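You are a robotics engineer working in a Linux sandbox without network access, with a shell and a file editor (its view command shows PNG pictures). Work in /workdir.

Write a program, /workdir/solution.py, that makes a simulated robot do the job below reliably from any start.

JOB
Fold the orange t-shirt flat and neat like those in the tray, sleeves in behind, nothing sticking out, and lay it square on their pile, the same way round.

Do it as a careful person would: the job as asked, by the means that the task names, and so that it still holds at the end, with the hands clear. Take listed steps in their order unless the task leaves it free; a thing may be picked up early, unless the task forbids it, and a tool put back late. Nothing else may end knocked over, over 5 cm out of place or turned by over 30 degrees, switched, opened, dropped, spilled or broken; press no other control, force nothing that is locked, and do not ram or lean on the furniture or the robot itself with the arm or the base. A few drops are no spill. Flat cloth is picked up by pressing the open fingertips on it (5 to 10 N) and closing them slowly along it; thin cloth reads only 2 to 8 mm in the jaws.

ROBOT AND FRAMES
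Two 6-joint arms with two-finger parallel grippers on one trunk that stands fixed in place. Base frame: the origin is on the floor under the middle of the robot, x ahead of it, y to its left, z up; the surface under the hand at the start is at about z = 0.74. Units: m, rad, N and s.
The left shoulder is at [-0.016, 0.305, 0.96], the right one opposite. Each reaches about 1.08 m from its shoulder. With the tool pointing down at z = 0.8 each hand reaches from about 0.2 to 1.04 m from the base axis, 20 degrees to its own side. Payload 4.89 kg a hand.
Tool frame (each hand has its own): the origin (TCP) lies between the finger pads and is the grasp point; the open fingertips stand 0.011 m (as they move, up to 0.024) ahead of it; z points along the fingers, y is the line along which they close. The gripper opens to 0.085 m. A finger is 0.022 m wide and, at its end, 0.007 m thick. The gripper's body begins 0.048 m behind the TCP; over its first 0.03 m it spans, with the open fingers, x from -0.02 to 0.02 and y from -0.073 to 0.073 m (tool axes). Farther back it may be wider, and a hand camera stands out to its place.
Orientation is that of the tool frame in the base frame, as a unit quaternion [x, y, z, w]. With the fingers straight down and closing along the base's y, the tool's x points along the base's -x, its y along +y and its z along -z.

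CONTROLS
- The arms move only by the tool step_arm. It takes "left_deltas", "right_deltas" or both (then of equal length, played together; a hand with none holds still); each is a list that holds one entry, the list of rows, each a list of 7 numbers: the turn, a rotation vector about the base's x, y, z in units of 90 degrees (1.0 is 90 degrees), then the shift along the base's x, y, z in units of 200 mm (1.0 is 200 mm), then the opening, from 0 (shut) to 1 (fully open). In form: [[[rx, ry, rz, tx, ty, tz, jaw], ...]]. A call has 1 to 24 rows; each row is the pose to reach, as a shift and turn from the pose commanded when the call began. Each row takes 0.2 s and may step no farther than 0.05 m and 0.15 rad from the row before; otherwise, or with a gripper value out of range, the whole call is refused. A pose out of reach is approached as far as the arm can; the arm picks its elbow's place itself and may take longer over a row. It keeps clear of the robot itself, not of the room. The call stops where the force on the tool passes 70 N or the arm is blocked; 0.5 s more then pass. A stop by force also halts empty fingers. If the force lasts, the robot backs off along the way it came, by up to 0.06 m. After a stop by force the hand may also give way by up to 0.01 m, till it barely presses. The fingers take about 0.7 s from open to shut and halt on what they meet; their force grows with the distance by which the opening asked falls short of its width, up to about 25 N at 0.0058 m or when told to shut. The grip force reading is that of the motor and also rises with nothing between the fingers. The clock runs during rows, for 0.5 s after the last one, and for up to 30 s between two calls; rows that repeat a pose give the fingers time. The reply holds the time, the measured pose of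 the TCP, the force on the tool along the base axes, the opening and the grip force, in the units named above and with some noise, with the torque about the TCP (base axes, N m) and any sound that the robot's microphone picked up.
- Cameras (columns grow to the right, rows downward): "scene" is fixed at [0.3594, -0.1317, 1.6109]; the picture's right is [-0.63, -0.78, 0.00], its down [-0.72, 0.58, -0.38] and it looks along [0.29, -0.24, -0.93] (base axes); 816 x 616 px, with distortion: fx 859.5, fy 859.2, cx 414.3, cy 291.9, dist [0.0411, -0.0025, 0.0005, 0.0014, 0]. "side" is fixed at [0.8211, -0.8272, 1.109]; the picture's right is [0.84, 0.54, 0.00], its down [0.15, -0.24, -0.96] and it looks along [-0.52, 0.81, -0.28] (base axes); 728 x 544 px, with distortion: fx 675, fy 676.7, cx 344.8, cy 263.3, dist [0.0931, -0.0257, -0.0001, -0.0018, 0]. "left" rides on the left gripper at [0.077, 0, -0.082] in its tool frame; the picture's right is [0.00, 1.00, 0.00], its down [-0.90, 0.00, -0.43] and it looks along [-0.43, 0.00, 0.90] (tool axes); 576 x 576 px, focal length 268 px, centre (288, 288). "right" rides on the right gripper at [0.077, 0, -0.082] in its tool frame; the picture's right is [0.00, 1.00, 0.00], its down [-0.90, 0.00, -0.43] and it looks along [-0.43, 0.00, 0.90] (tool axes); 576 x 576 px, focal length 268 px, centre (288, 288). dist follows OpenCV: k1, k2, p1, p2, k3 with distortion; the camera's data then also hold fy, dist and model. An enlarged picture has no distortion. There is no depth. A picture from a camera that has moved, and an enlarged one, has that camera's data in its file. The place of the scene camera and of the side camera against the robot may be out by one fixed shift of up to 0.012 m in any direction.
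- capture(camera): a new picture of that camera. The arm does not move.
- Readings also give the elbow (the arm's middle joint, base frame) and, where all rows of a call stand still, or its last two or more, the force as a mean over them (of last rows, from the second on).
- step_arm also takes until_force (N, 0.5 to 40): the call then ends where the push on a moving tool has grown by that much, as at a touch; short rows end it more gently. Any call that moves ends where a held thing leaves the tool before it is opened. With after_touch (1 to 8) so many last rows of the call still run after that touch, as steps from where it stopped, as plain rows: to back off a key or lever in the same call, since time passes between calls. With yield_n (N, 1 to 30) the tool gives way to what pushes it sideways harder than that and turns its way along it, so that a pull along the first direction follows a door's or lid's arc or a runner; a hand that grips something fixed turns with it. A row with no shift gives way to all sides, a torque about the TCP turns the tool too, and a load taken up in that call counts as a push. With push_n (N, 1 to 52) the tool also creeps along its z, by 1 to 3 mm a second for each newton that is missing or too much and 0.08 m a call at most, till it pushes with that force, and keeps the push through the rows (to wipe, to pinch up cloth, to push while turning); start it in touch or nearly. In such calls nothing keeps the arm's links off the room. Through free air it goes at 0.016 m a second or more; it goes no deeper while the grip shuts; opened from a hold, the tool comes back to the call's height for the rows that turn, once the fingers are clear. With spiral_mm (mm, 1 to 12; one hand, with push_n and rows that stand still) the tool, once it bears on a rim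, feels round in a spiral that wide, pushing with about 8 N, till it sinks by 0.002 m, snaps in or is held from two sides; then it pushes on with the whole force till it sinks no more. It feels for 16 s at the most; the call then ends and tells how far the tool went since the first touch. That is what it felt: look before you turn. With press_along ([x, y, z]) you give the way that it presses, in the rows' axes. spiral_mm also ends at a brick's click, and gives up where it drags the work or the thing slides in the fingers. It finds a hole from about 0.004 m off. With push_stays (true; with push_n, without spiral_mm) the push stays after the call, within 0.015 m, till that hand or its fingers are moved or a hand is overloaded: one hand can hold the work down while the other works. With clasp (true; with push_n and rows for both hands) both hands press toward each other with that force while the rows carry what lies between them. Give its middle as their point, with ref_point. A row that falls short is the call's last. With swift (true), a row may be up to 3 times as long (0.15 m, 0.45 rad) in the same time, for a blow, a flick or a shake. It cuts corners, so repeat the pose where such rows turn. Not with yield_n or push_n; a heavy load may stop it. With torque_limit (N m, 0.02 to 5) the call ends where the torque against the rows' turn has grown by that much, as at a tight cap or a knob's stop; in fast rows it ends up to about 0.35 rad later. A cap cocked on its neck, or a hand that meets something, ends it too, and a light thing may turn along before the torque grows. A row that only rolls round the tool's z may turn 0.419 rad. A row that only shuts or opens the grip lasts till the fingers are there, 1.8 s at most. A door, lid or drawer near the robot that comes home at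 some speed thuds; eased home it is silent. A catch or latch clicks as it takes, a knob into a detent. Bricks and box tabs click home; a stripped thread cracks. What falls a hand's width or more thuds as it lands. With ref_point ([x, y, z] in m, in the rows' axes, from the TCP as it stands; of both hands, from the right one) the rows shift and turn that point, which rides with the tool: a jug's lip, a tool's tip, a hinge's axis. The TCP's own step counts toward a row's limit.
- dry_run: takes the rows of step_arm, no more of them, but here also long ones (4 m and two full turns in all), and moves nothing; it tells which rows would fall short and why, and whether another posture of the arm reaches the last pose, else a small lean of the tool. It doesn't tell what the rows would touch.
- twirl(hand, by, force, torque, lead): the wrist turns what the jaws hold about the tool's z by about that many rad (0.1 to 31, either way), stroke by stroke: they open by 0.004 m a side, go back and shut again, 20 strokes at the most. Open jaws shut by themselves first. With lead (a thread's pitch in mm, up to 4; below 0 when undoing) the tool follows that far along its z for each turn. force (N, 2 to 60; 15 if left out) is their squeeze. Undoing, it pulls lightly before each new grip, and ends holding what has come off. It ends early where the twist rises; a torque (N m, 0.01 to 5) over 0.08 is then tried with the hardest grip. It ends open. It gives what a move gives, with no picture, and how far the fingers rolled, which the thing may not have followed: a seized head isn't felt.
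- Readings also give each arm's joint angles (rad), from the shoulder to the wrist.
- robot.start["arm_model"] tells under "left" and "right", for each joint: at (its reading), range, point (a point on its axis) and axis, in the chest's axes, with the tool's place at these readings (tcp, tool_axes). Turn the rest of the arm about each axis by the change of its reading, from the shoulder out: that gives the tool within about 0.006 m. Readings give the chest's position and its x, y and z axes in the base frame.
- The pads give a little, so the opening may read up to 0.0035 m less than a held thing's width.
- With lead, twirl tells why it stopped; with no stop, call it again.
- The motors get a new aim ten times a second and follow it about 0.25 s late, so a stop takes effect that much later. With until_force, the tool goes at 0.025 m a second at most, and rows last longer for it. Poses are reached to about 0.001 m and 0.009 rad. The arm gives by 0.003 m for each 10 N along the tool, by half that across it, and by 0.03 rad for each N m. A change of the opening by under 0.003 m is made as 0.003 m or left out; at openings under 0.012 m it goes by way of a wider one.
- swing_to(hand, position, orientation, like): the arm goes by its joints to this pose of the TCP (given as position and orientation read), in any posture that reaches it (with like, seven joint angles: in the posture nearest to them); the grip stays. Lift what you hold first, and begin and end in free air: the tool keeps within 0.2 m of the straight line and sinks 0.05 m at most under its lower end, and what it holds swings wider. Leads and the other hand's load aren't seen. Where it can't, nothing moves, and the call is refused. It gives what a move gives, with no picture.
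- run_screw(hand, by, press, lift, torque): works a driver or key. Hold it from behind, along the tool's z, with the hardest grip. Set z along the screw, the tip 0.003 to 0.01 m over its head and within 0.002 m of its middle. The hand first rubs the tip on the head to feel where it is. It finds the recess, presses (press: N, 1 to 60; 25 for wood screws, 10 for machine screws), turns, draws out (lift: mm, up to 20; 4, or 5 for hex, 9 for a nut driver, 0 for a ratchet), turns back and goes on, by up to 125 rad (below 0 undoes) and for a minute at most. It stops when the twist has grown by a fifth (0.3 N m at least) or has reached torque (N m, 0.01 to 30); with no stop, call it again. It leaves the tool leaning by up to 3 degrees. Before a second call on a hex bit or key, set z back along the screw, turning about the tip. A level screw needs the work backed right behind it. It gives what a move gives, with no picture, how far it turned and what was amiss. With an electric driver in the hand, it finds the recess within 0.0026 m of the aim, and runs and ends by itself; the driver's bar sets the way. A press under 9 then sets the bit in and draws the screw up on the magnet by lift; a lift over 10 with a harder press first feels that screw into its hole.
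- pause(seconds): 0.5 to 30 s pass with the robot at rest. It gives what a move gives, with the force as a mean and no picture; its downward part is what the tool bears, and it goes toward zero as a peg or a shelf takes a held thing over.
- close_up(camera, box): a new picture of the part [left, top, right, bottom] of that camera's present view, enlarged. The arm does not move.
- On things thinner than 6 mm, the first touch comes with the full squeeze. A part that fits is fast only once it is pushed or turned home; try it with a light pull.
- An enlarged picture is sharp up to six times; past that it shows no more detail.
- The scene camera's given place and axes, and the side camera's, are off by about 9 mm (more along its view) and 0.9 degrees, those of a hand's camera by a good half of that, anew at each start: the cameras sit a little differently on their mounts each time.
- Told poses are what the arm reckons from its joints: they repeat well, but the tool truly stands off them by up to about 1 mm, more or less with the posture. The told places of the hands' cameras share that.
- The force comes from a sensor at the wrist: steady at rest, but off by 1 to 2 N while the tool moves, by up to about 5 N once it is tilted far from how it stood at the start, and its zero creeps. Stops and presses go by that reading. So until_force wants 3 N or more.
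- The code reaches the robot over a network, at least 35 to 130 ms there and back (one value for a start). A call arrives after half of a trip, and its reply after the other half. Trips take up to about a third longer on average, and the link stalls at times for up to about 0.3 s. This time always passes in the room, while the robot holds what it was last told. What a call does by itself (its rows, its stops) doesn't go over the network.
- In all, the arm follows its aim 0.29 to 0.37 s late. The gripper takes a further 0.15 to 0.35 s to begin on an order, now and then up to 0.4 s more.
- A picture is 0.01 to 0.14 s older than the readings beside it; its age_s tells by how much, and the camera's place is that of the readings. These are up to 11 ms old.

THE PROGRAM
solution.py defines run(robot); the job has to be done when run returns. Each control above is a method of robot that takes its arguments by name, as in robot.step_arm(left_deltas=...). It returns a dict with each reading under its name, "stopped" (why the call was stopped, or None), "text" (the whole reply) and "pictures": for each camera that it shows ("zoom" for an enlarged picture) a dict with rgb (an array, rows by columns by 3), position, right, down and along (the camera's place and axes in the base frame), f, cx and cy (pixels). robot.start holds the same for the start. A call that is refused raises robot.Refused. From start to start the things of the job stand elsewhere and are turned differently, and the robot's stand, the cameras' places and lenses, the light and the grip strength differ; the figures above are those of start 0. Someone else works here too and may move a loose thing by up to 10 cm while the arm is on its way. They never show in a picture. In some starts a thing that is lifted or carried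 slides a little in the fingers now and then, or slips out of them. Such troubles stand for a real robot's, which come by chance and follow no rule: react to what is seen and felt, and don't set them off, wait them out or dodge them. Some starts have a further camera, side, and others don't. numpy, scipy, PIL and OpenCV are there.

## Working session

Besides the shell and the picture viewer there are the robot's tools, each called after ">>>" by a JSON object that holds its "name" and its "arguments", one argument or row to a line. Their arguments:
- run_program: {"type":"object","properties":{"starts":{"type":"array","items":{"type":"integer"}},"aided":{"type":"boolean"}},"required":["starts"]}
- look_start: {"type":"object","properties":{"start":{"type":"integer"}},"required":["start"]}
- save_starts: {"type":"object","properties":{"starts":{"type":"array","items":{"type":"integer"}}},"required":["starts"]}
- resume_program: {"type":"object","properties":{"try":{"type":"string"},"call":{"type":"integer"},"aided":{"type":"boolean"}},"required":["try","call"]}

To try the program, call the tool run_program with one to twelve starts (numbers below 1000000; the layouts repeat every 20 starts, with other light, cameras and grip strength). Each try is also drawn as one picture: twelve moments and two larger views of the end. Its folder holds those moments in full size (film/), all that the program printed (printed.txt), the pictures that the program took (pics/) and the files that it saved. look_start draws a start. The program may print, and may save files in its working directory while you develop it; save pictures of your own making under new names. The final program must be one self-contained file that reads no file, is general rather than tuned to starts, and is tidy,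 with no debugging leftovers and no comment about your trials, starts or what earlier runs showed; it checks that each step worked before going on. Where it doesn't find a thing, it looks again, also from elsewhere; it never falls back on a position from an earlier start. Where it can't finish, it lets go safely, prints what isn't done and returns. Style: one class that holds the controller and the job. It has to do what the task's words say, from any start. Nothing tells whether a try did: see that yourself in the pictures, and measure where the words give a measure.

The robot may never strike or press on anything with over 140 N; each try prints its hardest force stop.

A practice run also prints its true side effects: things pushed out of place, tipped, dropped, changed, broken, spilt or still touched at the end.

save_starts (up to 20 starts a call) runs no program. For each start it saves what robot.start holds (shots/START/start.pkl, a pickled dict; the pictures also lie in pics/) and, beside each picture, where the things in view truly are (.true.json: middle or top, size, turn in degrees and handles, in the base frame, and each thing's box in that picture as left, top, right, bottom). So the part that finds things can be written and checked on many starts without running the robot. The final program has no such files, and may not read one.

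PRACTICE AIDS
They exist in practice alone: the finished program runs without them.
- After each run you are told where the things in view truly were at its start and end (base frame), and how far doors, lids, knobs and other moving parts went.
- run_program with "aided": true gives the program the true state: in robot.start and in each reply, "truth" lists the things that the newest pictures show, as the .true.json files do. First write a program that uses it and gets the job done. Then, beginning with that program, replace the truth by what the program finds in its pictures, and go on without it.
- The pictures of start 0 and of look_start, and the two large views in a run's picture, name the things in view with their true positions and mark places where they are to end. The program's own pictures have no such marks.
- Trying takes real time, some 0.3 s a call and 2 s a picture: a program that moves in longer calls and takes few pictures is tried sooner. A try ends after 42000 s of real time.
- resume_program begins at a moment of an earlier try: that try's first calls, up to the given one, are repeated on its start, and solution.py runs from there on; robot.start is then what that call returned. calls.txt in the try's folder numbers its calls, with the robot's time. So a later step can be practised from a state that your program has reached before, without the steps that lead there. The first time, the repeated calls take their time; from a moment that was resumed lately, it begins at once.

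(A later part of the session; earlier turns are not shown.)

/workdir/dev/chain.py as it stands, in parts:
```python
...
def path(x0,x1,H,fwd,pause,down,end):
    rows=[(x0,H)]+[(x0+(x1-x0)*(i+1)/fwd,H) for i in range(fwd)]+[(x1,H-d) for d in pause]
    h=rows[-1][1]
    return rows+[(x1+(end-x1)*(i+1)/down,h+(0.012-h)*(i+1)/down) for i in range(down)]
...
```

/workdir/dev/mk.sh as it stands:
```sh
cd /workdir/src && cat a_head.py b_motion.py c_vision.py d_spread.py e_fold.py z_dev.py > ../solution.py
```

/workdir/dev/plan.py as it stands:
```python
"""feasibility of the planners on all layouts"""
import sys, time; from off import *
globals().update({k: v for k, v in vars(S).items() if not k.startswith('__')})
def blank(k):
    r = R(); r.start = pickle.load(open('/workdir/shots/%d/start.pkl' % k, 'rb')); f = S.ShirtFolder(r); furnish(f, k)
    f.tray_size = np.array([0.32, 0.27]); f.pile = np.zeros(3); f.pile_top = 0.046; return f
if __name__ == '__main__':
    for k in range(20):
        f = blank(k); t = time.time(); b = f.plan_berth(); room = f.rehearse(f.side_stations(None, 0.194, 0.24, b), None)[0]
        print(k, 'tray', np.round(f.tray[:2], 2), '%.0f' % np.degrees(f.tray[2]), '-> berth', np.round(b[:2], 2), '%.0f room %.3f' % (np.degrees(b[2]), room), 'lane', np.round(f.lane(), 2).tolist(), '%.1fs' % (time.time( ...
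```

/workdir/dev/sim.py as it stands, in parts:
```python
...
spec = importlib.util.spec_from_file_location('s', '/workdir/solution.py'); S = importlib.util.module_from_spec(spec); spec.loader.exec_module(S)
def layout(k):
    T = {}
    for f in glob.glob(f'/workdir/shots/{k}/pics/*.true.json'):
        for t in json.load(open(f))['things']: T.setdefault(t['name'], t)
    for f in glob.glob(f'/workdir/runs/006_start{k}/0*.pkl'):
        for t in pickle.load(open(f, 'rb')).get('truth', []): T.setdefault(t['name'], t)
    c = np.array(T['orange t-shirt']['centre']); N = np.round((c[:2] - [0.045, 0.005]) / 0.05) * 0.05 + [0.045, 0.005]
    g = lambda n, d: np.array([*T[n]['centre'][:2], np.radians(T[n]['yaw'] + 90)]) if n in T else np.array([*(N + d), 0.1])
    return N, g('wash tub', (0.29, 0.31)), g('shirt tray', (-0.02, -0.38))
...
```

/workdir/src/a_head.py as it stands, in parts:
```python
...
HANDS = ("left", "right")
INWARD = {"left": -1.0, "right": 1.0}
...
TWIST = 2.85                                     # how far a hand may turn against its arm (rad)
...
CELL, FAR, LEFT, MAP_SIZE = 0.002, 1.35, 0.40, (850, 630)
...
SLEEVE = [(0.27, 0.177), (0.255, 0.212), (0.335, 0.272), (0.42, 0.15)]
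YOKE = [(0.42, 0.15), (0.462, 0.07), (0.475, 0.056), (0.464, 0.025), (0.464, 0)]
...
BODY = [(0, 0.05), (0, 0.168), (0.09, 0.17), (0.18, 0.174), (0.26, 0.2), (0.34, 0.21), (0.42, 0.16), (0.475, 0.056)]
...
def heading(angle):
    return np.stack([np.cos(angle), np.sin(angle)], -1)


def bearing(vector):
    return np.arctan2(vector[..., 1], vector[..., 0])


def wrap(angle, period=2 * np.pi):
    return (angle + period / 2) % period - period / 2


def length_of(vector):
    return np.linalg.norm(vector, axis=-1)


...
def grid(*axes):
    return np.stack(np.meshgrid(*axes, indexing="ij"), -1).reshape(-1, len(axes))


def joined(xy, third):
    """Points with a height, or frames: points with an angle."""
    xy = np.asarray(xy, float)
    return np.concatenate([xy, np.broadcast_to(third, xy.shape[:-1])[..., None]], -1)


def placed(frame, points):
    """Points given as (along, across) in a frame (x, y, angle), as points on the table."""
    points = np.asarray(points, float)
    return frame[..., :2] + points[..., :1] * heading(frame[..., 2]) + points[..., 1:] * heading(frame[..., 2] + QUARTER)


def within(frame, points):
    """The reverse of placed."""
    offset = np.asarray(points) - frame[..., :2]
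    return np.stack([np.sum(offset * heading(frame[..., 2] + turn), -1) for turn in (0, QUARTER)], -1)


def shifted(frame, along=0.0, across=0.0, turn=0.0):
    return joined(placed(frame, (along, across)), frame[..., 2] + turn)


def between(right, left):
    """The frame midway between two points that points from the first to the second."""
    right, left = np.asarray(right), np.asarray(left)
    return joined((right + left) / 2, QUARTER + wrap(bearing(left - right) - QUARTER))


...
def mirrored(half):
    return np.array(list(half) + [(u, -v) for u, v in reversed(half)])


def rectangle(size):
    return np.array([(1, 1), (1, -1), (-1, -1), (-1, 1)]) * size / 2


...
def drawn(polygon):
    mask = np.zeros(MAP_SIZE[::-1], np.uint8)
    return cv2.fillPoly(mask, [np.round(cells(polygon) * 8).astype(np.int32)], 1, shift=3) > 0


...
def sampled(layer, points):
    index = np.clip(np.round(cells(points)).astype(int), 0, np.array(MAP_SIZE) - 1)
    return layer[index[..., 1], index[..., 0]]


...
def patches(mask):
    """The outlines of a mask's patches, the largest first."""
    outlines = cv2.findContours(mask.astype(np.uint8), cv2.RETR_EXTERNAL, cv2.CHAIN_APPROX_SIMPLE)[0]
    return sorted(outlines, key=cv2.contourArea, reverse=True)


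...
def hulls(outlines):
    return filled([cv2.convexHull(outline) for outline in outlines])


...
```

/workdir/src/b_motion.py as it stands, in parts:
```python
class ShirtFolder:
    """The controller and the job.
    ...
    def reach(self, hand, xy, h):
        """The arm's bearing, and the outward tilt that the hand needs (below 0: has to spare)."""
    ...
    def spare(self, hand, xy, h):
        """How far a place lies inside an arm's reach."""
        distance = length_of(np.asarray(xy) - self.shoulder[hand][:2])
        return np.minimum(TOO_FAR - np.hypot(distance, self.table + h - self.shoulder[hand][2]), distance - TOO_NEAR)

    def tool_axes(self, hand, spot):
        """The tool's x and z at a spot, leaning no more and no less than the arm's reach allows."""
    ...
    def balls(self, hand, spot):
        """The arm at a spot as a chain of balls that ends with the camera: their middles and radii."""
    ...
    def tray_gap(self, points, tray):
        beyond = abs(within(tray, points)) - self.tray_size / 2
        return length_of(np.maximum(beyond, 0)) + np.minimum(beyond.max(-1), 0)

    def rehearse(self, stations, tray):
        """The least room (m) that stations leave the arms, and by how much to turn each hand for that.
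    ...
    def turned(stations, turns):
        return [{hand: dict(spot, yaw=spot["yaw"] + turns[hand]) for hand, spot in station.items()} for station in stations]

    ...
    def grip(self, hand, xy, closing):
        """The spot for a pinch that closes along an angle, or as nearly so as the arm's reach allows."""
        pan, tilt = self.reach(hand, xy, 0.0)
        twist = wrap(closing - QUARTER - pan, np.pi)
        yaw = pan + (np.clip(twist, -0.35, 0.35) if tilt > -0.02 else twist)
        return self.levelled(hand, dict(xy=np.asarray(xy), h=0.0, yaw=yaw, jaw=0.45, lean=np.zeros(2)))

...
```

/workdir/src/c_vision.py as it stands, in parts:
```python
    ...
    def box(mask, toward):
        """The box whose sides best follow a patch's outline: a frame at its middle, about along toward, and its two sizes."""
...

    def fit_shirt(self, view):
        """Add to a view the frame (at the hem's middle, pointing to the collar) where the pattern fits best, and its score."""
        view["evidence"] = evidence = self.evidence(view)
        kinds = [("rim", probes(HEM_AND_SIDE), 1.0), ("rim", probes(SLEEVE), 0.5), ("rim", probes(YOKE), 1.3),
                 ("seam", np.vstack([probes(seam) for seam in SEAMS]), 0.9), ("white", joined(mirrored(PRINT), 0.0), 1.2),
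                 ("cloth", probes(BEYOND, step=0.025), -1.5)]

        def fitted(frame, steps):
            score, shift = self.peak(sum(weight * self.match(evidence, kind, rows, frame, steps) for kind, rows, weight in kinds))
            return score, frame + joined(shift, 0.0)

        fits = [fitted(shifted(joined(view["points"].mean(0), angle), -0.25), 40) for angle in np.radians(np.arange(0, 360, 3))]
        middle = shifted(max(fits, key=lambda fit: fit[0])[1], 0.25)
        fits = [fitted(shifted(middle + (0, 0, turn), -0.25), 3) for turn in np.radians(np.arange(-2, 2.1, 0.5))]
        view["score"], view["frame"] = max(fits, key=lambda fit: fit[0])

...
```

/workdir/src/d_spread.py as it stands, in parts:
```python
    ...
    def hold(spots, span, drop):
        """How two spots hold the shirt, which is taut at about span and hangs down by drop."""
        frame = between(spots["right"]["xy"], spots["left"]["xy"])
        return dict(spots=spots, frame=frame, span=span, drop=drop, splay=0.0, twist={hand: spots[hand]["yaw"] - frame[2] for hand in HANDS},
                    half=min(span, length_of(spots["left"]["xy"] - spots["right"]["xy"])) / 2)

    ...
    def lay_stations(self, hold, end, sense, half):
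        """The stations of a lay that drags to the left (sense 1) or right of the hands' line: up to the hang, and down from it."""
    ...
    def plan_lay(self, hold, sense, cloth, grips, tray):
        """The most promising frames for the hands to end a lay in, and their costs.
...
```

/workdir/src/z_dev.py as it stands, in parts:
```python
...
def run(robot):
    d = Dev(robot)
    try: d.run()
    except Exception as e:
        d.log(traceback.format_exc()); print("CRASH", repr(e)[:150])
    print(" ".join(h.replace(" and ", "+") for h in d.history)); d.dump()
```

```bash
cd /workdir; cp dev/sim.py dev/sim_old.py; python3 - <<'EOF'
s = open('dev/sim.py').read()
head = s[:s.index("def layout(k):")]
new = head + '''sys.path.insert(0, '/workdir/dev')
def maps(k):
    m = pickle.load(open('/workdir/dev/maps.pkl', 'rb'))[k]
    return {n: np.unpackbits(v)[:S.MAP_SIZE[0] * S.MAP_SIZE[1]].reshape(S.MAP_SIZE[::-1]) > 0 for n, v in m.items()}
def heap(k):
    for f in glob.glob(f'/workdir/shots/{k}/pics/*.true.json'):
        for t in json.load(open(f))['things']:
            if t['name'] == 'orange t-shirt': return np.array(t['centre'][:2])
def rect(a, b): return S.rectangle(np.array([a, b]))
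def disc(c, r): return np.array(c) + r * S.heading(np.arange(0, 6.28, 0.3))
OR, WH = (215, 110, 50), (240, 235, 230)
def printed(frame): return [(S.placed(frame, disc((.34, 0), .04)), WH), (S.placed(frame, rect(.012, .125) + (.282, 0)), WH)]
def tee(frame, up):
    return [(S.placed(frame, S.mirrored(S.HEM_AND_SIDE + S.SLEEVE[1:] + S.YOKE[1:])), OR)] + (printed(frame) if up else [])
class Fake:
    class Refused(Exception): pass
    def __init__(self, k):
        self.start = pickle.load(open(f'/workdir/shots/{k}/start.pkl', 'rb')); self.s = dict(self.start); m = maps(k)
        self.top, self.things = m['top'], S.hulls([p for p in S.patches(m['things']) if cv2.contourArea(p) * S.CELL ** 2 > 0.01])
        self.tray = S.ShirtFolder.box(m['tray'], 0.0)[0]; self.home = self.tray.copy(); self.shirt = [(disc(heap(k), 0.1), OR)]; self.worst = {}; self.packet = []
    def draw(self):
        im = np.zeros((*S.MAP_SIZE[::-1], 3), np.uint8); im[:] = (150, 135, 125)
        im[self.top] = (135, 145, 130); im[self.things] = (80, 120, 170); im[S.drawn(S.placed(self.tray, rect(.32, .27)))] = (200, 170, 115)
        for poly, col in self.shirt: im[S.drawn(poly)] = col
        top = np.zeros_like(im); top[S.drawn(S.placed(self.tray, rect(.244, .215)))] = OR
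        for poly, col in printed(S.shifted(self.tray, -.345)): top[S.drawn(poly)] = col
        return im, top
    def step_arm(self, left_deltas=None, right_deltas=None, swift=False, **kw):
        k = 3 if swift else 1; self.s['stopped'] = None
        assert not (swift and 'push_n' in kw)
        for h, d in (('left', left_deltas), ('right', right_deltas)):
            if d is None: continue
            json.dumps(d); rows = np.array(d[0]); assert 1 <= len(rows) <= 24 and 0 <= rows[:, 6].min() and rows[:, 6].max() <= 1
            p = np.vstack([[0, 0, 0], rows[:, 3:6] * 0.2]); R = Rot.from_rotvec(np.vstack([[0, 0, 0], rows[:, :3] * np.pi / 2]))
            assert np.linalg.norm(np.diff(p, axis=0), axis=1).max() <= 0.05 * k, ('step', h, np.linalg.norm(np.diff(p, axis=0), axis=1))
            assert (R[1:] * R[:-1].inv()).magnitude().max() <= 0.15 * k, ('turn', h, (R[1:] * R[:-1].inv()).magnitude())
            pos = np.array(self.s[h + '_position']) + p[-1]
            if 'until_force' in kw and pos[2] < 0.745: pos[2] = 0.764; self.s['stopped'] = 'touch'
            elif kw.get('until_force') == 3: pos = pos - 0.6 * p[-1]; self.s['stopped'] = 'touch'
            for q, r in zip(np.array(self.s[h + '_position']) + p[1:], R[1:] * Rot.from_quat(self.s[h + '_orientation'])):
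                b = np.array([0.06, 0.42 if h == 'left' else -0.42, 0.96]); w = q - 0.242 * r.apply([0, 0, 1]); D = np.linalg.norm((w - b)[:2])
                pan = np.arctan2(*(w - b)[1::-1]) - S.INWARD[h] * np.arcsin(min(1, .134 / D)); et = np.array([-np.sin(pan), np.cos(pan), 0])
                l = np.cross(et, r.apply([0, 0, 1])); l /= np.linalg.norm(l); span = np.linalg.norm(w + .1 * l - S.INWARD[h] * .134 * et - b)
                q6 = abs(np.arctan2(np.cross(l, r.apply([1, 0, 0])) @ r.apply([0, 0, 1]), l @ r.apply([1, 0, 0])))
                for key, v in (('far', span - .815), ('near', .13 - span), ('inner', .15 - D), ('q6', q6 - 3.0)):
                    if v > 0 and v > self.worst.get((key, h[0], self.dev.stage), 0): self.worst[key, h[0], self.dev.stage] = round(float(v), 3)
            self.s[h + '_position'] = list(pos); self.s[h + '_orientation'] = list((R[-1] * Rot.from_quat(self.s[h + '_orientation'])).as_quat())
            self.s[h + '_width'] = max(rows[-1, 6] * 0.085, 0.006); n = len(rows)
        (a, ra), (b, rb) = (self.dev.balls(h, self.dev.at[h]) for h in S.HANDS)
        gap = (S.length_of(a[:, None] - b) - ra[:, None] - rb).min()
        if gap < 0.0: self.worst['gap', self.dev.stage] = round(float(gap), 3)
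        self.s['time'] += 0.2 * n + 0.8
        return dict(self.s)
    def capture(self, camera):
        if camera not in S.HANDS: return dict(pictures={camera: self.start['pictures'][camera]})
        R = Rot.from_quat(self.s[camera + '_orientation']); e = np.array(self.s[camera + '_position']) + R.apply([0.077, 0, -0.082])
        p = dict(position=e, right=R.apply([0, 1, 0]), down=R.apply([-.903, 0, -.4295]), along=R.apply([-.4295, 0, .903]), f=267.6, cx=288., cy=288.)
        out = None
        for im, z in zip(self.draw(), (0.743, 0.786)):
            H = np.array([[p['f'], 0, 287.5], [0, p['f'], 287.5], [0, 0, 1]]) @ np.array([p['right'], p['down'], p['along']]) @ [[0, -S.CELL, S.FAR - e[0]], [-S.CELL, 0, S.LEFT - e[1]], [0, 0, z - e[2]]]
            w = cv2.warpPerspective(im, H, (576, 576)); out = w if out is None else np.where(w[..., :1] > 100, w, out)
        return dict(pictures={camera: dict(p, rgb=np.clip(out + np.random.normal(0, 1.5, out.shape), 0, 255).astype(np.uint8))})
    def pause(self, seconds): return dict(self.s)
def script(fake, rng):
    D = S.Dev; D.save = False
    class T(D):
        def draw_out(self, hand, start, end, low):
            D.draw_out(self, hand, start, end, low)
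            fake.shirt = [(S.placed(S.joined(end, S.bearing(start - end)), [(0, 0), (.3, .07), (.43, 0), (.25, -.07)]), OR)]
        def chose(self, cost, name, *rest):
            D.chose(self, cost, name, *rest); self.cost = cost
        def lay(self, hold, end, sense, *rest):
            D.lay(self, hold, end, sense, *rest); name = self.history[-1]; f = S.shifted(end, 0, 0, sense * S.QUARTER); note = ''
            if name == 'ends': fake.shirt = [(S.placed(f, [(0, .25), (0, -.25), (-.08, -.2), (-.27, 0), (-.1, .2)]), OR)]
            elif name == 'apex':
                kind, fake.up = rng.choice(['hem', 'hem', 'side', 'edis']), rng.random() < .5
                fake.frame = {'hem': S.shifted(f, .02, 0, np.pi), 'side': S.shifted(f, -.16, .2, -np.pi / 2), 'edis': S.shifted(f, -.16, -.2, np.pi / 2)}[kind]
                fake.shirt = tee(fake.frame, fake.up); note = kind
            else:
                line = S.between(*(S.within(fake.frame, hold['spots'][h]['xy']) for h in ('right', 'left')))
                reaches = S.within(line, S.mirrored(S.BODY))[:, 1]; bulk = np.sign(reaches[abs(reaches).argmax()])
                if name == 'waist': bulk = np.sign(S.within(line, (.4, 0))[1])
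                flip = sense == bulk; fake.up = fake.up != flip
                pts = S.placed(end, S.within(line, [(0, 0), (1, 0)]) * (1, -1 if flip else 1))
                fake.frame = S.joined(pts[0], S.bearing(pts[1] - pts[0])); fake.shirt = tee(fake.frame, fake.up)
                if name == 'waist':
                    fake.shirt[0] = (S.placed(fake.frame, S.mirrored([(.228, 0), (.228, .175), (.27, .18), (.3, .21), (.38, .2)] + S.YOKE)), OR)
            fake.story.append('%s%s%s%.0f(%.1f)' % (name.replace(' and ', '+'), note, '' if name == 'ends' else '^' if fake.up else '_', np.degrees(S.wrap(f[2])), self.cost))
        def move(self, stations, **options):
            out = D.move(self, stations, **options)
            if len(stations) == 7 and stations[0].get('right', {}).get('h') == -0.008: self.pushed = True
            return out
        def find_tray(self):
            if getattr(self, 'pushed', False): fake.tray = self.tray.copy(); self.pushed = False; fake.story.append('push')
            return D.find_tray(self)
        def neat_on_pile(self):
            fake.shirt = []; fake.story.append('STACKED'); return True
        def __init__(self, robot): fake.dev = self; D.__init__(self, robot)
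    return T
if __name__ == '__main__':
    D0 = S.Dev
    for k in map(int, sys.argv[1:]):
        os.makedirs(f'/tmp/f_start{k}', exist_ok=True); os.chdir(f'/tmp/f_start{k}'); t = time.time()
        f = Fake(k % 20); f.story = []; S.Dev = D0; S.Dev = script(f, np.random.default_rng(k)); S.print = lambda *a, **kw: print(*a, **kw) if kw or 'CRASH' in a else None; S.run(f)
        tr = [l.split('TROUBLE')[1].strip() for l in open('log.txt') if 'TROUBLE' in l]
        print(k, 't %.0f cpu %.0f' % (f.s['time'], time.time() - t), *f.story[:14], f.worst or '', tr[:4] or '', np.round(f.tray - f.home, 3), flush=True)
'''
open('dev/sim.py','w').write(new)
EOF
sh dev/mk.sh; timeout 500 python3 dev/sim.py 8; tail -30 /tmp/f_start8/log.txt | cut -c1-200
```

```text
CRASH AttributeError("'Fake' object has no attribute 'frame'")
8 t 132 cpu 4 ends-170(0.0)   [0. 0. 0.]
[ 123.0     4] PIC 30 hang None
[ 128.6     4]   #89 left_de,right_d rows 24 dt 5.6  | l [0.302, -0.09, 0.779] w0.0340 F[0.0, 0.0, 0.0] | r [0.431, -0.441, 0.78] w0.0340 F[0.0, 0.0, 0.0]
[ 130.4     4]   #90 left_de,right_d rows 5 dt 1.8  | l [0.277, -0.099, 0.924] w0.0340 F[0.0, 0.0, 0.0] | r [0.408, -0.451, 0.925] w0.0340 F[0.0, 0.0, 0.0]
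[ 132.4     4]   #91 left_de,swift rows 6 dt 2.0  | l [0.48, 0.42, 1.164] w0.0850 F[0.0, 0.0, 0.0]
[ 132.4     4] Traceback (most recent call last):
  File "/workdir/solution.py", line 1249, in run
    try: d.run()
         ~~~~~^^
  File "/workdir/solution.py", line 1155, in run
    if self.advance():
       ~~~~~~~~~~~~^^
  File "/workdir/solution.py", line 1226, in advance
    return super().advance()
           ~~~~~~~~~~~~~~~^^
  File "/workdir/solution.py", line 1148, in advance
    self.spread(view)
    ~~~~~~~~~~~^^^^^^
  File "/workdir/solution.py", line 932, in spread
    self.lay_best(options, view)
    ~~~~~~~~~~~~~^^^^^^^^^^^^^^^
  File "/workdir/solution.py", line 867, in lay_best
    self.lay(*best[2:], view)
    ~~~~~~~~^^^^^^^^^^^^^^^^^
  File "/workdir/dev/sim.py", line 84, in lay
    line = S.between(*(S.within(fake.frame, hold['spots'][h]['xy']) for h in ('right', 'left')))
  File "/workdir/dev/sim.py", line 84, in <genexpr>
    line = S.between(*(S.within(fake.frame, hold['spots'][h]['xy']) for h in ('right', 'left')))
                                ^^^^^^^^^^
AttributeError: 'Fake' object has no attribute 'frame'
```

```bash
cd /workdir; python3 - <<'EOF'
s = open('dev/sim.py').read()
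s = s.replace("        def move(self, stations, **options):", """        def fit_shirt(self, view):
            D.fit_shirt(self, view)
            if self.history[-1:] == ['ends']: fake.frame, fake.up = view['frame'], rng.random() < .5
        def move(self, stations, **options):""")
open('dev/sim.py','w').write(s)
EOF
(timeout 550 python3 dev/sim.py 0 1 2 3 4 5 6 7 8 9 > /tmp/a.txt 2>&1 &  timeout 550 python3 dev/sim.py 10 11 12 13 14 15 16 17 18 19 > /tmp/b.txt 2>&1; wait); cat /tmp/a.txt /tmp/b.txt | cut -c1-420
```

```text
0 t 264 cpu 11 ends20(0.0) hem+cuff_-180(2.5) hem+shoulder^-180(1.5) waist^-160(0.3) push STACKED push {('gap', 'hem+cuff'): -0.01}  [-0.001  0.    -0.   ]
1 t 497 cpu 23 ends40(0.1) hem+cuff_-180(2.2) hem+hem_-180(2.2) hem+hem_-180(3.5) shoulder+shoulder^-180(2.0) shoulder+shoulder^-180(3.3) shoulder+shoulder^-180(3.3) waist^100(2.0) push {('gap', 'waist'): -0.047} ['the tray was not found', 'the tray was not found', 'the tray was not found', 'the tray was not found'] [-0.018  0.435 -0.366]
2 t 597 cpu 25 ends-180(0.1) hem+cuff_-170(1.1) hem+shoulder_-170(2.6) hem+shoulder^30(3.0) shoulder+shoulder^-180(1.6) waist^80(1.9) ends-180(0.1) hem+cuff_-170(1.0) hem+shoulder_-170(2.6) hem+shoulder_-170(3.5) hem+shoulder_-170(3.8) shoulder+shoulder^-80(1.6) waist^-160(1.6) push   [ 0.001  0.001 -0.003]
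3 t 1963 cpu 82 ends-180(0.2) ends-180(0.2) ends-180(0.2) ends-180(0.2) ends-180(0.2) ends-180(0.2) ends-180(0.2) ends-180(0.2) ends-180(0.2) ends-180(0.2) ends-180(0.2) ends-180(0.2) ends-180(0.2) ends-180(0.2)   [0. 0. 0.]
4 t 224 cpu 8 ends-180(0.0) hem+cuff^-180(0.6) waist^160(0.1) push STACKED push   [-0.001  0.     0.001]
5 t 1938 cpu 64 ends30(0.1) ends30(0.1) ends30(0.1) ends30(0.1) ends30(0.1) ends30(0.1) ends30(0.1) ends30(0.1) ends30(0.1) ends30(0.1) ends30(0.1) ends30(0.1) ends30(0.1) ends30(0.1)   [0. 0. 0.]
6 t 1973 cpu 79 ends-170(0.1) ends-170(0.1) ends-170(0.1) ends-170(0.1) ends-170(0.1) ends-170(0.1) ends-170(0.1) ends-170(0.1) ends-170(0.1) ends-170(0.1) ends-170(0.1) ends-170(0.1) ends-170(0.1) ends-170(0.1)   [0. 0. 0.]
7 t 228 cpu 7 ends170(0.0) hem+cuff^-180(0.8) waist^-180(0.3) push STACKED push   [-0.001 -0.    -0.002]
8 t 258 cpu 9 ends-170(0.0) hem+cuff_-160(0.9) hem+hem^-70(0.6) waist^-160(0.6) push STACKED push   [-0.001 -0.     0.   ]
9 t 263 cpu 10 ends-170(0.1) apexedis_-70(3.4) cuff+cuff^170(0.8) waist^50(1.5) push STACKED push   [-0.001 -0.     0.002]
10 t 261 cpu 10 ends30(0.0) hem+cuff_-170(1.9) hem+shoulder^-180(1.0) waist^-160(0.8) push STACKED push   [-0.001  0.     0.001]
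11 t 366 cpu 16 ends-170(0.0) hem+cuff_-170(1.1) hem+shoulder_-180(2.5) hem+cuff_-170(3.4) hem+shoulder^30(2.6) shoulder+shoulder^-170(1.5) waist^40(1.8) push STACKED push   [-0.001 -0.     0.002]
12 t 292 cpu 12 ends-170(0.0) hem+cuff_-160(0.9) hem+shoulder_-180(2.6) hem+hem^-150(1.4) waist^-160(0.1) push STACKED push {('gap', 'hem+hem'): -0.007}  [-0.001  0.     0.001]
13 t 233 cpu 8 ends-170(0.0) hem+cuff^-170(0.7) waist^50(0.9) push STACKED push   [-0.001 -0.    -0.001]
14 t 293 cpu 12 ends-170(0.0) hem+cuff^-160(0.9) hem+cuff^-160(2.1) hem+hem^-170(1.2) waist^-170(0.5) push STACKED push   [-0.001 -0.001  0.001]
15 t 231 cpu 8 ends-170(0.1) hem+cuff^-170(0.6) waist^70(0.3) push STACKED push   [-0.001  0.    -0.002]
16 t 231 cpu 8 ends-180(0.1) hem+cuff^-170(0.8) waist^70(0.5) push STACKED push   [-0.001 -0.     0.001]
17 t 232 cpu 8 ends-180(0.1) hem+cuff^-170(1.0) waist^50(1.5) push STACKED push   [-0.001 -0.     0.005]
18 t 460 cpu 21 ends-180(0.1) hem+cuff_-170(1.3) hem+cuff_-170(3.3) hem+shoulder^20(2.1) shoulder+shoulder^-80(2.3) hem+shoulder^20(2.3) hem+shoulder^20(3.6) hem+shoulder^20(3.8) shoulder+shoulder^-80(2.2) waist^70(2.0) push STACKED push {('gap', 'shoulder+shoulder'): -0.005, ('gap', 'hem+shoulder'): -0.02}  [-0.001 -0.001  0.001]
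19 t 331 cpu 14 ends-180(0.1) hem+cuff_-170(0.8) hem+shoulder^20(2.2) hem+cuff_-170(2.6) hem+hem^-80(1.1) waist^-160(0.7) push STACKED push   [-0.001 -0.    -0.   ]
```

```bash
cd /workdir; for k in 1 3 5; do grep -E "CHOSE|JUDGE|TROUBLE|SLID|PILE|OPEN" /tmp/f_start$k/log.txt | head -22 | cut -c1-190; echo; done
```

```text
[  34.4     1] PILE [ 0.456 -0.684] 13.7 [0.247 0.217] None tray [ 0.459 -0.683  0.229] [0.309 0.268] None
[  43.0     2] JUDGE [ 0.677 -0.03   4.215] score 12 {} print False waist False halved None
[  43.0     2] OPEN
[  76.2     3] CHOSE ends cost 0.13 from 90 end [ 0.64 -0.08] line 130 drag 40
[ 106.8     4] JUDGE [ 0.596 -0.274  1.501] score 36 {'hem+1': 0.06, 'cuff+1': 0.09} print False waist False halved None
[ 106.8     4] CHOSE hem and cuff cost 2.23 from 84 end [ 0.4  -0.32] line 90 drag 180
[ 140.2     6] JUDGE [ 0.548 -0.494  1.606] score 94 {'hem+1': 0.04, 'shoulder+1': 0.01, 'cuff+1': 0.11, 'hem-1': 0.03, 'shoulder-1': 0.01, 'cuff-1': 0.01} print False waist False halved Non
[ 140.2     6] CHOSE hem and hem cost 2.25 from 182 end [ 0.4  -0.32] line 90 drag 180
[ 175.0     8] JUDGE [ 0.384 -0.315 -0.017] score 100 {'hem+1': 0.04, 'shoulder+1': 0.03, 'cuff+1': 0.01, 'hem-1': 0.02, 'shoulder-1': 0.02, 'cuff-1': 0.01} print False waist False halved No
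[ 175.0     8] CHOSE hem and hem cost 3.50 from 90 end [ 0.4  -0.34] line 90 drag 180
[ 208.4    10] JUDGE [ 0.384 -0.345  0.009] score 96 {'hem+1': 0.01, 'shoulder+1': 0.03, 'cuff+1': 0.0, 'hem-1': 0.04, 'shoulder-1': 0.02, 'cuff-1': 0.01} print False waist False halved None
[ 208.4    11] CHOSE shoulder and shoulder cost 2.04 from 90 end [ 0.4  -0.32] line 90 drag 180
[ 241.0    12] JUDGE [ 0.818 -0.317  3.159] score 106 {'hem+1': 0.03, 'shoulder+1': 0.03, 'cuff+1': 0.07, 'hem-1': 0.02, 'shoulder-1': 0.03, 'cuff-1': 0.0} print True waist True halved None
[ 241.0    13] CHOSE shoulder and shoulder cost 3.30 from 91 end [ 0.42 -0.32] line 90 drag 180
[ 274.0    15] JUDGE [ 0.834 -0.323  3.124] score 115 {'hem+1': 0.02, 'shoulder+1': 0.02, 'cuff+1': 0.05, 'hem-1': 0.02, 'shoulder-1': 0.02, 'cuff-1': 0.01} print True waist True halved None
[ 274.0    15] CHOSE shoulder and shoulder cost 3.25 from 89 end [ 0.4  -0.36] line 90 drag 180
[ 307.0    16] JUDGE [ 0.818 -0.357  3.15 ] score 107 {'hem+1': 0.02, 'shoulder+1': 0.02, 'cuff+1': 0.03, 'hem-1': 0.01, 'shoulder-1': 0.01, 'cuff-1': 0.01} print True waist True halved None
[ 307.0    17] CHOSE waist cost 1.96 from 91 end [ 0.5  -0.28] line 190 drag 100
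[ 337.8    18] JUDGE [ 0.463 -0.054  4.869] score 52 {'shoulder+1': 0.05, 'cuff+1': 0.14, 'shoulder-1': 0.04, 'cuff-1': 0.14} print True waist False halved (array([ 0.49774035, -0.27566282, 
[ 339.4    18] PILE [ 0.456 -0.684] 13.7 [0.247 0.217] None tray [ 0.459 -0.683  0.229] [0.309 0.268] None
[ 339.4    18] SLIDE [ 0.459 -0.683  0.229] to [ 0.438 -0.249 -0.131]
[ 354.6    18] TROUBLE the tray was not found

[  34.8     1] PILE [ 0.519 -0.936] 1.2 [0.246 0.218] None tray [ 0.519 -0.936  0.019] [0.317 0.27 ] None
[  43.6     2] JUDGE [ 0.676 -0.8    1.859] score 12 {} print False waist False halved None
[  43.6     2] OPEN
[  77.0     2] CHOSE ends cost 0.20 from 90 end [ 0.38 -0.36] line 90 drag 180
[ 107.8     4] JUDGE [ 0.539 -0.244  3.927] score 36 {'hem+1': 0.06, 'cuff+1': 0.0} print False waist False halved None
[ 107.8     5] OPEN
[ 141.0     5] CHOSE ends cost 0.20 from 90 end [ 0.38 -0.36] line 90 drag 180
[ 171.8     6] JUDGE [ 0.539 -0.244  3.927] score 36 {'hem+1': 0.06, 'cuff+1': 0.0} print False waist False halved None
[ 171.8     7] OPEN
[ 205.6     8] CHOSE ends cost 0.20 from 90 end [ 0.38 -0.36] line 90 drag 180
[ 236.4     9] JUDGE [ 0.539 -0.244  3.927] score 36 {'hem+1': 0.06, 'cuff+1': 0.0} print False waist False halved None
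[ 236.4    10] OPEN
[ 269.6    10] CHOSE ends cost 0.20 from 90 end [ 0.38 -0.36] line 90 drag 180
[ 300.4    11] JUDGE [ 0.539 -0.244  3.927] score 38 {'hem+1': 0.06, 'cuff+1': 0.0} print False waist False halved None
[ 300.4    13] OPEN
[ 334.2    13] CHOSE ends cost 0.20 from 90 end [ 0.38 -0.36] line 90 drag 180
[ 365.0    14] JUDGE [ 0.539 -0.244  3.927] score 36 {'hem+1': 0.06, 'cuff+1': 0.0} print False waist False halved None
[ 365.0    16] OPEN
[ 398.8    16] CHOSE ends cost 0.20 from 90 end [ 0.38 -0.36] line 90 drag 180
[ 429.6    17] JUDGE [ 0.539 -0.244  3.927] score 36 {'hem+1': 0.06, 'cuff+1': 0.0} print False waist False halved None
[ 429.6    18] OPEN
[ 462.8    19] CHOSE ends cost 0.20 from 90 end [ 0.38 -0.36] line 90 drag 180

[  35.0     1] PILE [ 0.485 -0.865] 2.0 [0.246 0.216] None tray [ 0.492 -0.864  0.031] [0.302 0.269] None
[  44.0     2] JUDGE [ 0.771 -0.184  3.91 ] score 12 {} print False waist False halved None
[  44.0     2] OPEN
[  77.4     2] CHOSE ends cost 0.14 from 90 end [ 0.64 -0.2 ] line 120 drag 30
[ 107.4     4] JUDGE [ 0.566 -0.383  1.335] score 37 {'hem+1': 0.07, 'cuff+1': 0.05} print False waist False halved None
[ 107.4     4] OPEN
[ 140.6     5] CHOSE ends cost 0.14 from 90 end [ 0.64 -0.2 ] line 120 drag 30
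[ 170.6     6] JUDGE [ 0.566 -0.383  1.335] score 37 {'hem+1': 0.07, 'cuff+1': 0.05} print False waist False halved None
[ 170.6     6] OPEN
[ 204.2     7] CHOSE ends cost 0.14 from 90 end [ 0.64 -0.2 ] line 120 drag 30
[ 234.2     8] JUDGE [ 0.566 -0.383  1.335] score 39 {'hem+1': 0.07, 'cuff+1': 0.05} print False waist False halved None
[ 234.2     8] OPEN
[ 267.4     9] CHOSE ends cost 0.14 from 90 end [ 0.64 -0.2 ] line 120 drag 30
[ 297.4    10] JUDGE [ 0.566 -0.383  1.335] score 36 {'hem+1': 0.07, 'cuff+1': 0.05} print False waist False halved None
[ 297.4    10] OPEN
[ 330.6    11] CHOSE ends cost 0.14 from 90 end [ 0.64 -0.2 ] line 120 drag 30
[ 360.6    12] JUDGE [ 0.564 -0.382  1.326] score 40 {'hem+1': 0.06, 'cuff+1': 0.02} print False waist False halved None
[ 360.6    12] OPEN
[ 394.2    13] CHOSE ends cost 0.14 from 90 end [ 0.64 -0.2 ] line 120 drag 30
[ 424.2    14] JUDGE [ 0.562 -0.382  1.318] score 38 {'hem+1': 0.07, 'cuff+1': 0.01} print False waist False halved None
[ 424.2    14] OPEN
[ 457.4    15] CHOSE ends cost 0.14 from 90 end [ 0.64 -0.2 ] line 120 drag 30
```

View /workdir/view/maps.png

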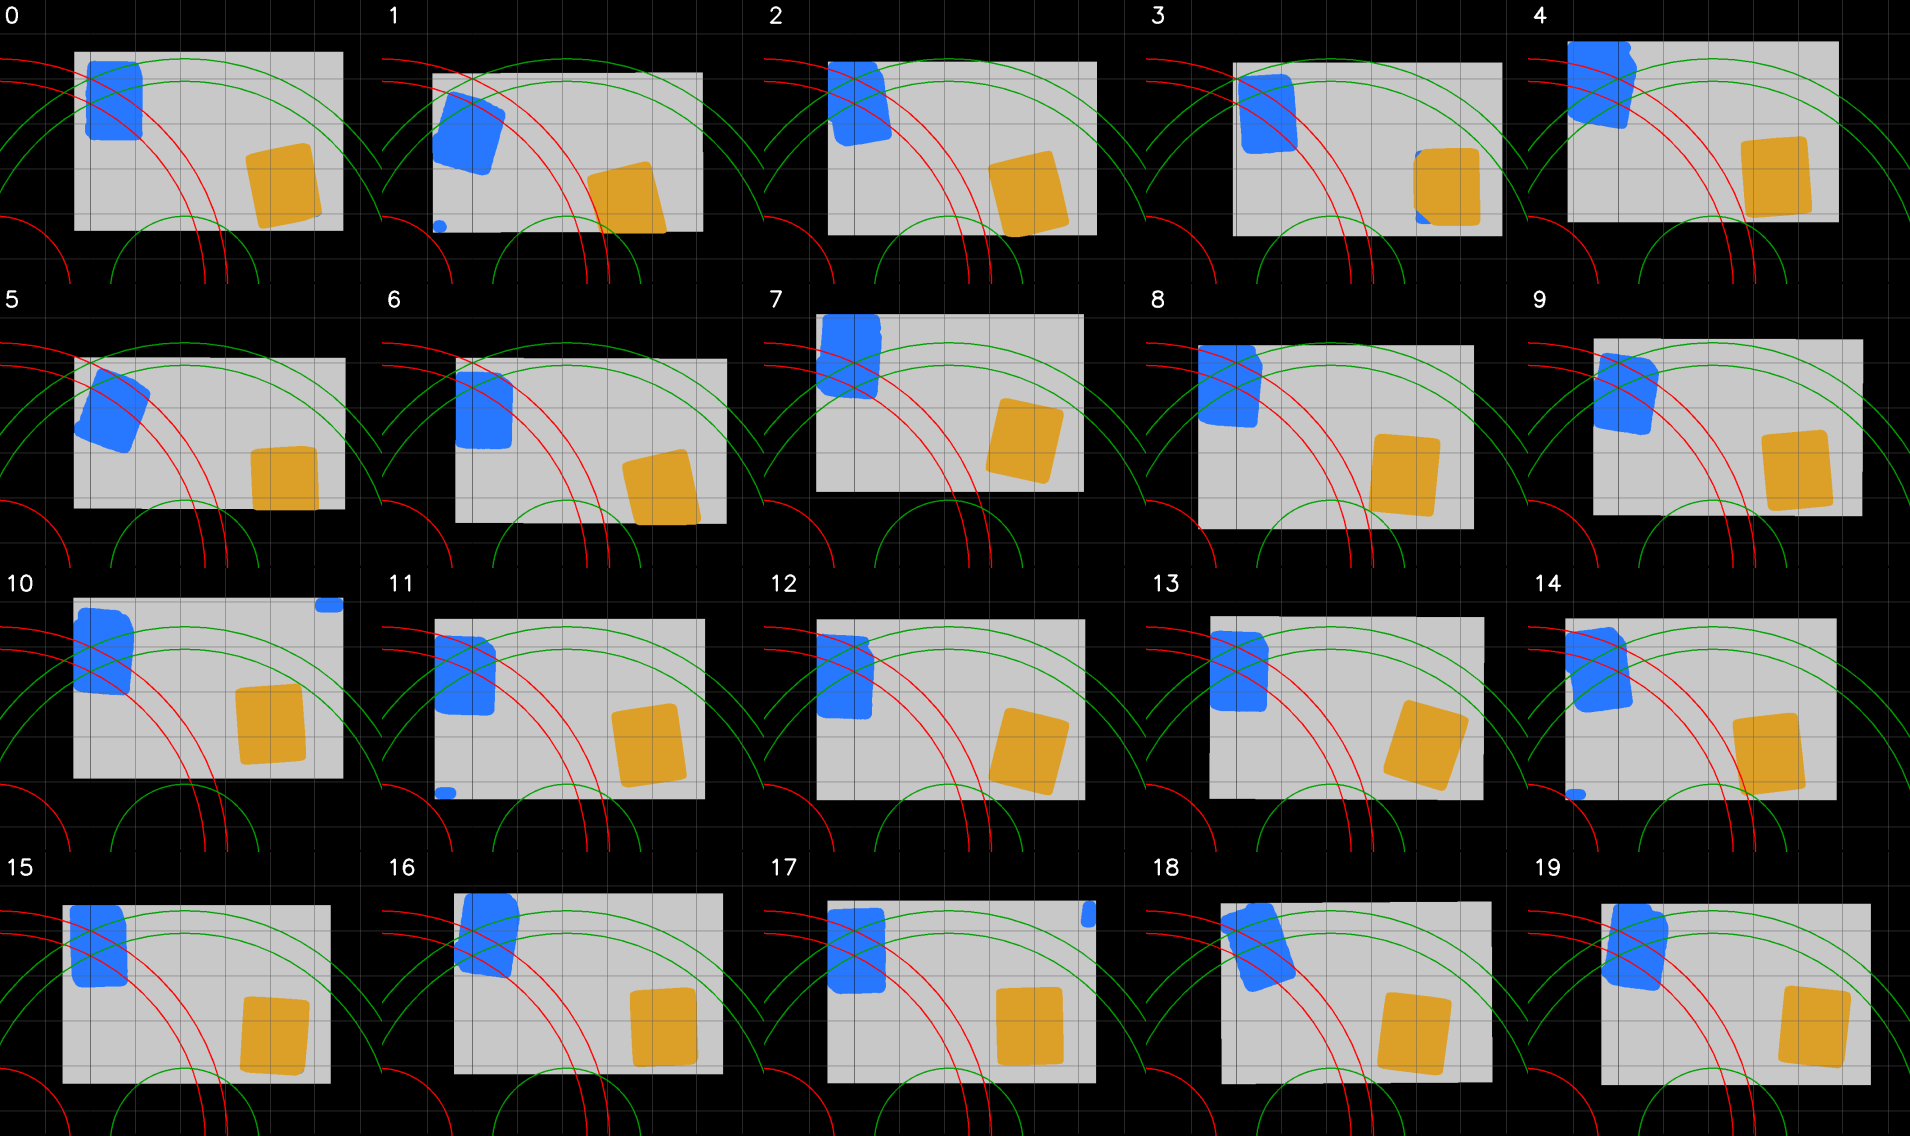

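```bash
cd /workdir/dev; cat > feas.py <<'EOF'
"""which lays are feasible, regardless of where the shirt is pinched"""
from plan import *
def options(f, span, drop, cloth, sense, grips=()):
    out = []
    for line in (90, 130):
        fr = np.array([0.5, -0.25, np.radians(line)])
        spots = {h: f.grip(h, placed(fr, (-INWARD[h] * span / 2, 0)), fr[2]) for h in HANDS}
        ends, costs = f.plan_lay(f.hold(spots, span, drop), sense, cloth, grips, f.tray)
        out += list(zip(costs, ends))
    best = {}
    for c, e in out:
        a = int(round(np.degrees(e[2]))); best[a] = min(best.get(a, 9), c)
    return ' '.join('%d:%.1f' % kv for kv in sorted(best.items()) if kv[1] < 2.5)
if __name__ == '__main__':
  for k in map(int, sys.argv[1:]):
    f = blank(k); print('layout', k)
    for name, a, b in (('hem', (0.018, -.15), (0.018, .15)), ('sh', (.416, -.128), (.416, .128)), ('side', (.018, .15), (.39, .2))):
        line = between(a, b); pts = within(line, mirrored(BODY + SLEEVE[2:3] * (name == 'side'))); cloth = np.column_stack([pts[:, 0], abs(pts[:, 1]) - .015])
        for sense in (1, -1): print('  ', name, sense, options(f, length_of(np.subtract(a, b)), abs(pts[:, 1]).max(), cloth, sense))
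    for sense in (1, -1): print('   apex', sense, options(f, .38, .46, grid((-0.2, 0, 0.2), (0, 0.15, 0.3, 0.42)), sense))
EOF
python3 feas.py 1 3 5 6 10 18
```

```text
layout 1
   hem 1 80:1.7 90:0.7 100:0.9 110:0.9
   hem -1 
   sh 1 80:1.1 90:0.6 100:1.4 110:1.1 120:0.8 140:0.6 200:1.0
   sh -1 40:1.0 50:1.5 140:1.2
   side 1 90:1.8 100:2.2 220:1.6
   side -1 
   apex 1 90:1.5
   apex -1 
layout 3
   hem 1 
   hem -1 20:1.0
   sh 1 10:1.5 20:2.0 160:2.2
   sh -1 0:1.7 10:1.8 20:1.6 170:1.4 180:1.6 190:1.5 200:1.8
   side 1 
   side -1 
   apex 1 90:2.4
   apex -1 
layout 5
   hem 1 90:1.5 100:0.3 120:1.6 140:2.3 150:1.5 160:1.7 170:0.7 180:1.6
   hem -1 
   sh 1 80:2.1 140:2.0 150:1.6 160:1.2 170:1.4 180:1.7
   sh -1 20:2.1
   side 1 
   side -1 
   apex 1 
   apex -1 
layout 6
   hem 1 90:1.8
   hem -1 20:2.5
   sh 1 90:0.9
   sh -1 10:2.3 30:0.9 40:1.2 100:0.4 180:2.1 190:2.4 200:2.5
   side 1 
   side -1 
   apex 1 
   apex -1 
layout 10
   hem 1 0:2.3 90:1.8 100:1.9 110:1.4 180:1.4 190:0.9 200:0.7
   hem -1 0:1.5 10:0.5 20:0.4 30:0.5 40:0.6 90:1.4 100:0.9 110:1.0 120:0.4 130:0.4
   sh 1 -10:1.2 0:0.9 10:1.6 20:2.0 90:1.2 100:1.2 110:1.1 170:1.0 180:0.7 190:0.3
   sh -1 0:0.7 10:0.5 20:0.4 30:0.4 40:0.5 50:0.8 60:1.3 70:1.5 80:1.9 90:0.8 100:0.4 110:0.7 120:0.4 130:0.3 140:0.5 160:0.9 170:0.8 180:0.9 190:1.5 200:2.3
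   side 1 90:0.9 100:0.8 110:0.8
   side -1 20:1.9 30:1.1 120:0.5
   apex 1 90:2.3 100:2.1 110:1.7 120:1.4
   apex -1 10:2.4 20:1.2 30:0.9 120:0.9
layout 18
   hem 1 0:2.0 10:1.8 20:2.1 200:0.6
   hem -1 0:0.6 10:0.3 20:0.2 30:0.2 40:0.6
   sh 1 0:0.5 10:0.6 20:0.9 30:1.2 40:2.0 70:2.0 80:2.2 90:1.8 180:0.6 190:0.4 200:0.6
   sh -1 -10:0.7 0:0.2 10:0.1 20:0.2 30:0.2 40:0.3 50:0.9 80:2.0 110:0.7 120:0.4 150:1.0 160:0.6 170:0.3 180:0.5 190:0.6 200:1.0
   side 1 90:0.5 100:1.5 110:1.2 120:1.4
   side -1 10:2.4 20:2.0
   apex 1 
   apex -1 10:0.8 20:0.6
```

```bash
cd /workdir/dev; cat > why.py <<'EOF'
from plan import *
def breakdown(self, stations, tray):
    room, turns = self.rehearse(stations, tray); st = self.turned(stations, turns); out = {}; B = {}
    for hand in st[0]:
        path = {key: np.array([np.asarray(s[hand][key], float) for s in st]) for key in ('xy', 'lean', 'h', 'yaw')}
        twist = path['yaw'] - self.reach(hand, path['xy'], 0.0)[0]
        m, radii = self.balls(hand, path); B[hand] = m; xy, height = m[..., :2], m[..., 2] - self.table
        things = (np.hypot(np.maximum(sampled(self.room, xy), 0), np.maximum(height - 0.09, 0)).T - radii).T.min(0)
        tr = (np.hypot(np.maximum(self.tray_gap(xy, self.tray), 0), np.maximum(height - 0.03, 0)).T - radii).T.min(0)
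        tilt = np.arccos(-self.tool_axes(hand, path)[1][..., 2])
        for n, v in dict(tub=things, tray=tr, cam=height[-1] - radii[-1], spare=self.spare(hand, path['xy'], path['h']), twist=0.1 * (TWIST + 0.1 - abs(twist)), tilt=0.1 * (0.62 + 10 * np.maximum(path['h'], 0) - tilt)).items():
            out[hand[0] + n] = v
    if len(B) == 2:
        g = length_of(B['left'][:, None] - B['right']).T - radii - radii[:, None]; out['arms'] = g.min((-2, -1)) + .01
        i = out['arms'].argmin(); pair = np.unravel_index(g[i].argmin(), g[i].shape)[::-1]
    return 'room %.3f ' % room + ' '.join('%s@%d %.3f' % (n, v.argmin(), v.min()) + (' L%d-R%d' % pair if n == 'arms' else '') for n, v in out.items() if v.min() < 0.025)
if __name__ == '__main__':
    for k in (3, 5):
        f = blank(k)
        for sense, ends in ((1, [(.38, -.3, 90), (.4, -.34, 90), (.38, -.38, 90), (.42, -.3, 90), (.4, -.34, 100), (.4, -.34, 80)]), (-1, [(.8, -.3, 100), (.75, -.25, 120), (.7, -.25, 130), (.5, -.55, 20), (.55, -.5, 40)])):
            for e in ends:
                fr = np.array([0.5, -0.25, np.radians(90)]); span = .3
                spots = {h: f.grip(h, placed(fr, (-INWARD[h] * span / 2, 0)), fr[2]) for h in HANDS}
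                hold = f.hold(spots, span, .457); end = np.array([e[0], e[1], np.radians(e[2])])
                print(k, sense, e, breakdown(f, sum(f.lay_stations(hold, end, sense, .15), []), f.tray))
EOF
python3 why.py
```

```text
3 1 (0.38, -0.3, 90) room -0.018 rspare@12 -0.018
3 1 (0.4, -0.34, 90) room 0.008 lspare@5 0.015 rspare@12 0.008
3 1 (0.38, -0.38, 90) room -0.019 lspare@5 0.006 rspare@12 0.000 arms@13 -0.019 L16-R3
3 1 (0.42, -0.3, 90) room 0.021 lspare@5 0.021 rspare@12 0.021
3 1 (0.4, -0.34, 100) room 0.005 arms@13 0.005 L16-R3
3 1 (0.4, -0.34, 80) room -0.051 lspare@5 -0.051 rspare@12 -0.019
3 -1 (0.8, -0.3, 100) room -0.055 ltub@9 -0.055 rspare@5 0.002
3 -1 (0.75, -0.25, 120) room -0.055 ltub@9 -0.055 arms@6 0.021 L15-R6
3 -1 (0.7, -0.25, 130) room -0.050 ltub@11 -0.029 rtub@12 0.001 arms@6 -0.050 L15-R6
3 -1 (0.5, -0.55, 20) room -0.089 lcam@11 -0.034 lspare@12 -0.053 ltilt@11 -0.034 rspare@7 -0.089
3 -1 (0.55, -0.5, 40) room -0.106 lspare@12 0.011 ltilt@11 0.019 rspare@5 -0.106
5 1 (0.38, -0.3, 90) room -0.018 rspare@12 -0.018
5 1 (0.4, -0.34, 90) room 0.008 lspare@5 0.014 rspare@12 0.008
5 1 (0.38, -0.38, 90) room -0.019 lspare@5 0.006 rspare@12 0.000 arms@13 -0.019 L16-R3
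5 1 (0.42, -0.3, 90) room 0.021 lspare@5 0.021 rspare@12 0.021
5 1 (0.4, -0.34, 100) room 0.005 arms@13 0.005 L16-R3
5 1 (0.4, -0.34, 80) room -0.051 lspare@5 -0.051 rspare@12 -0.019
5 -1 (0.8, -0.3, 100) room -0.055 ltub@9 -0.055 rspare@5 0.002
5 -1 (0.75, -0.25, 120) room -0.055 ltub@9 -0.055 rtub@12 0.025 arms@6 0.021 L15-R6
5 -1 (0.7, -0.25, 130) room -0.055 ltub@9 -0.055 rtub@12 0.002 arms@6 -0.050 L15-R6
5 -1 (0.5, -0.55, 20) room -0.089 ltub@9 0.015 lcam@11 -0.034 lspare@12 -0.053 ltilt@11 -0.034 rspare@7 -0.089
5 -1 (0.55, -0.5, 40) room -0.106 lspare@12 0.011 ltilt@11 0.019 rspare@5 -0.106
```

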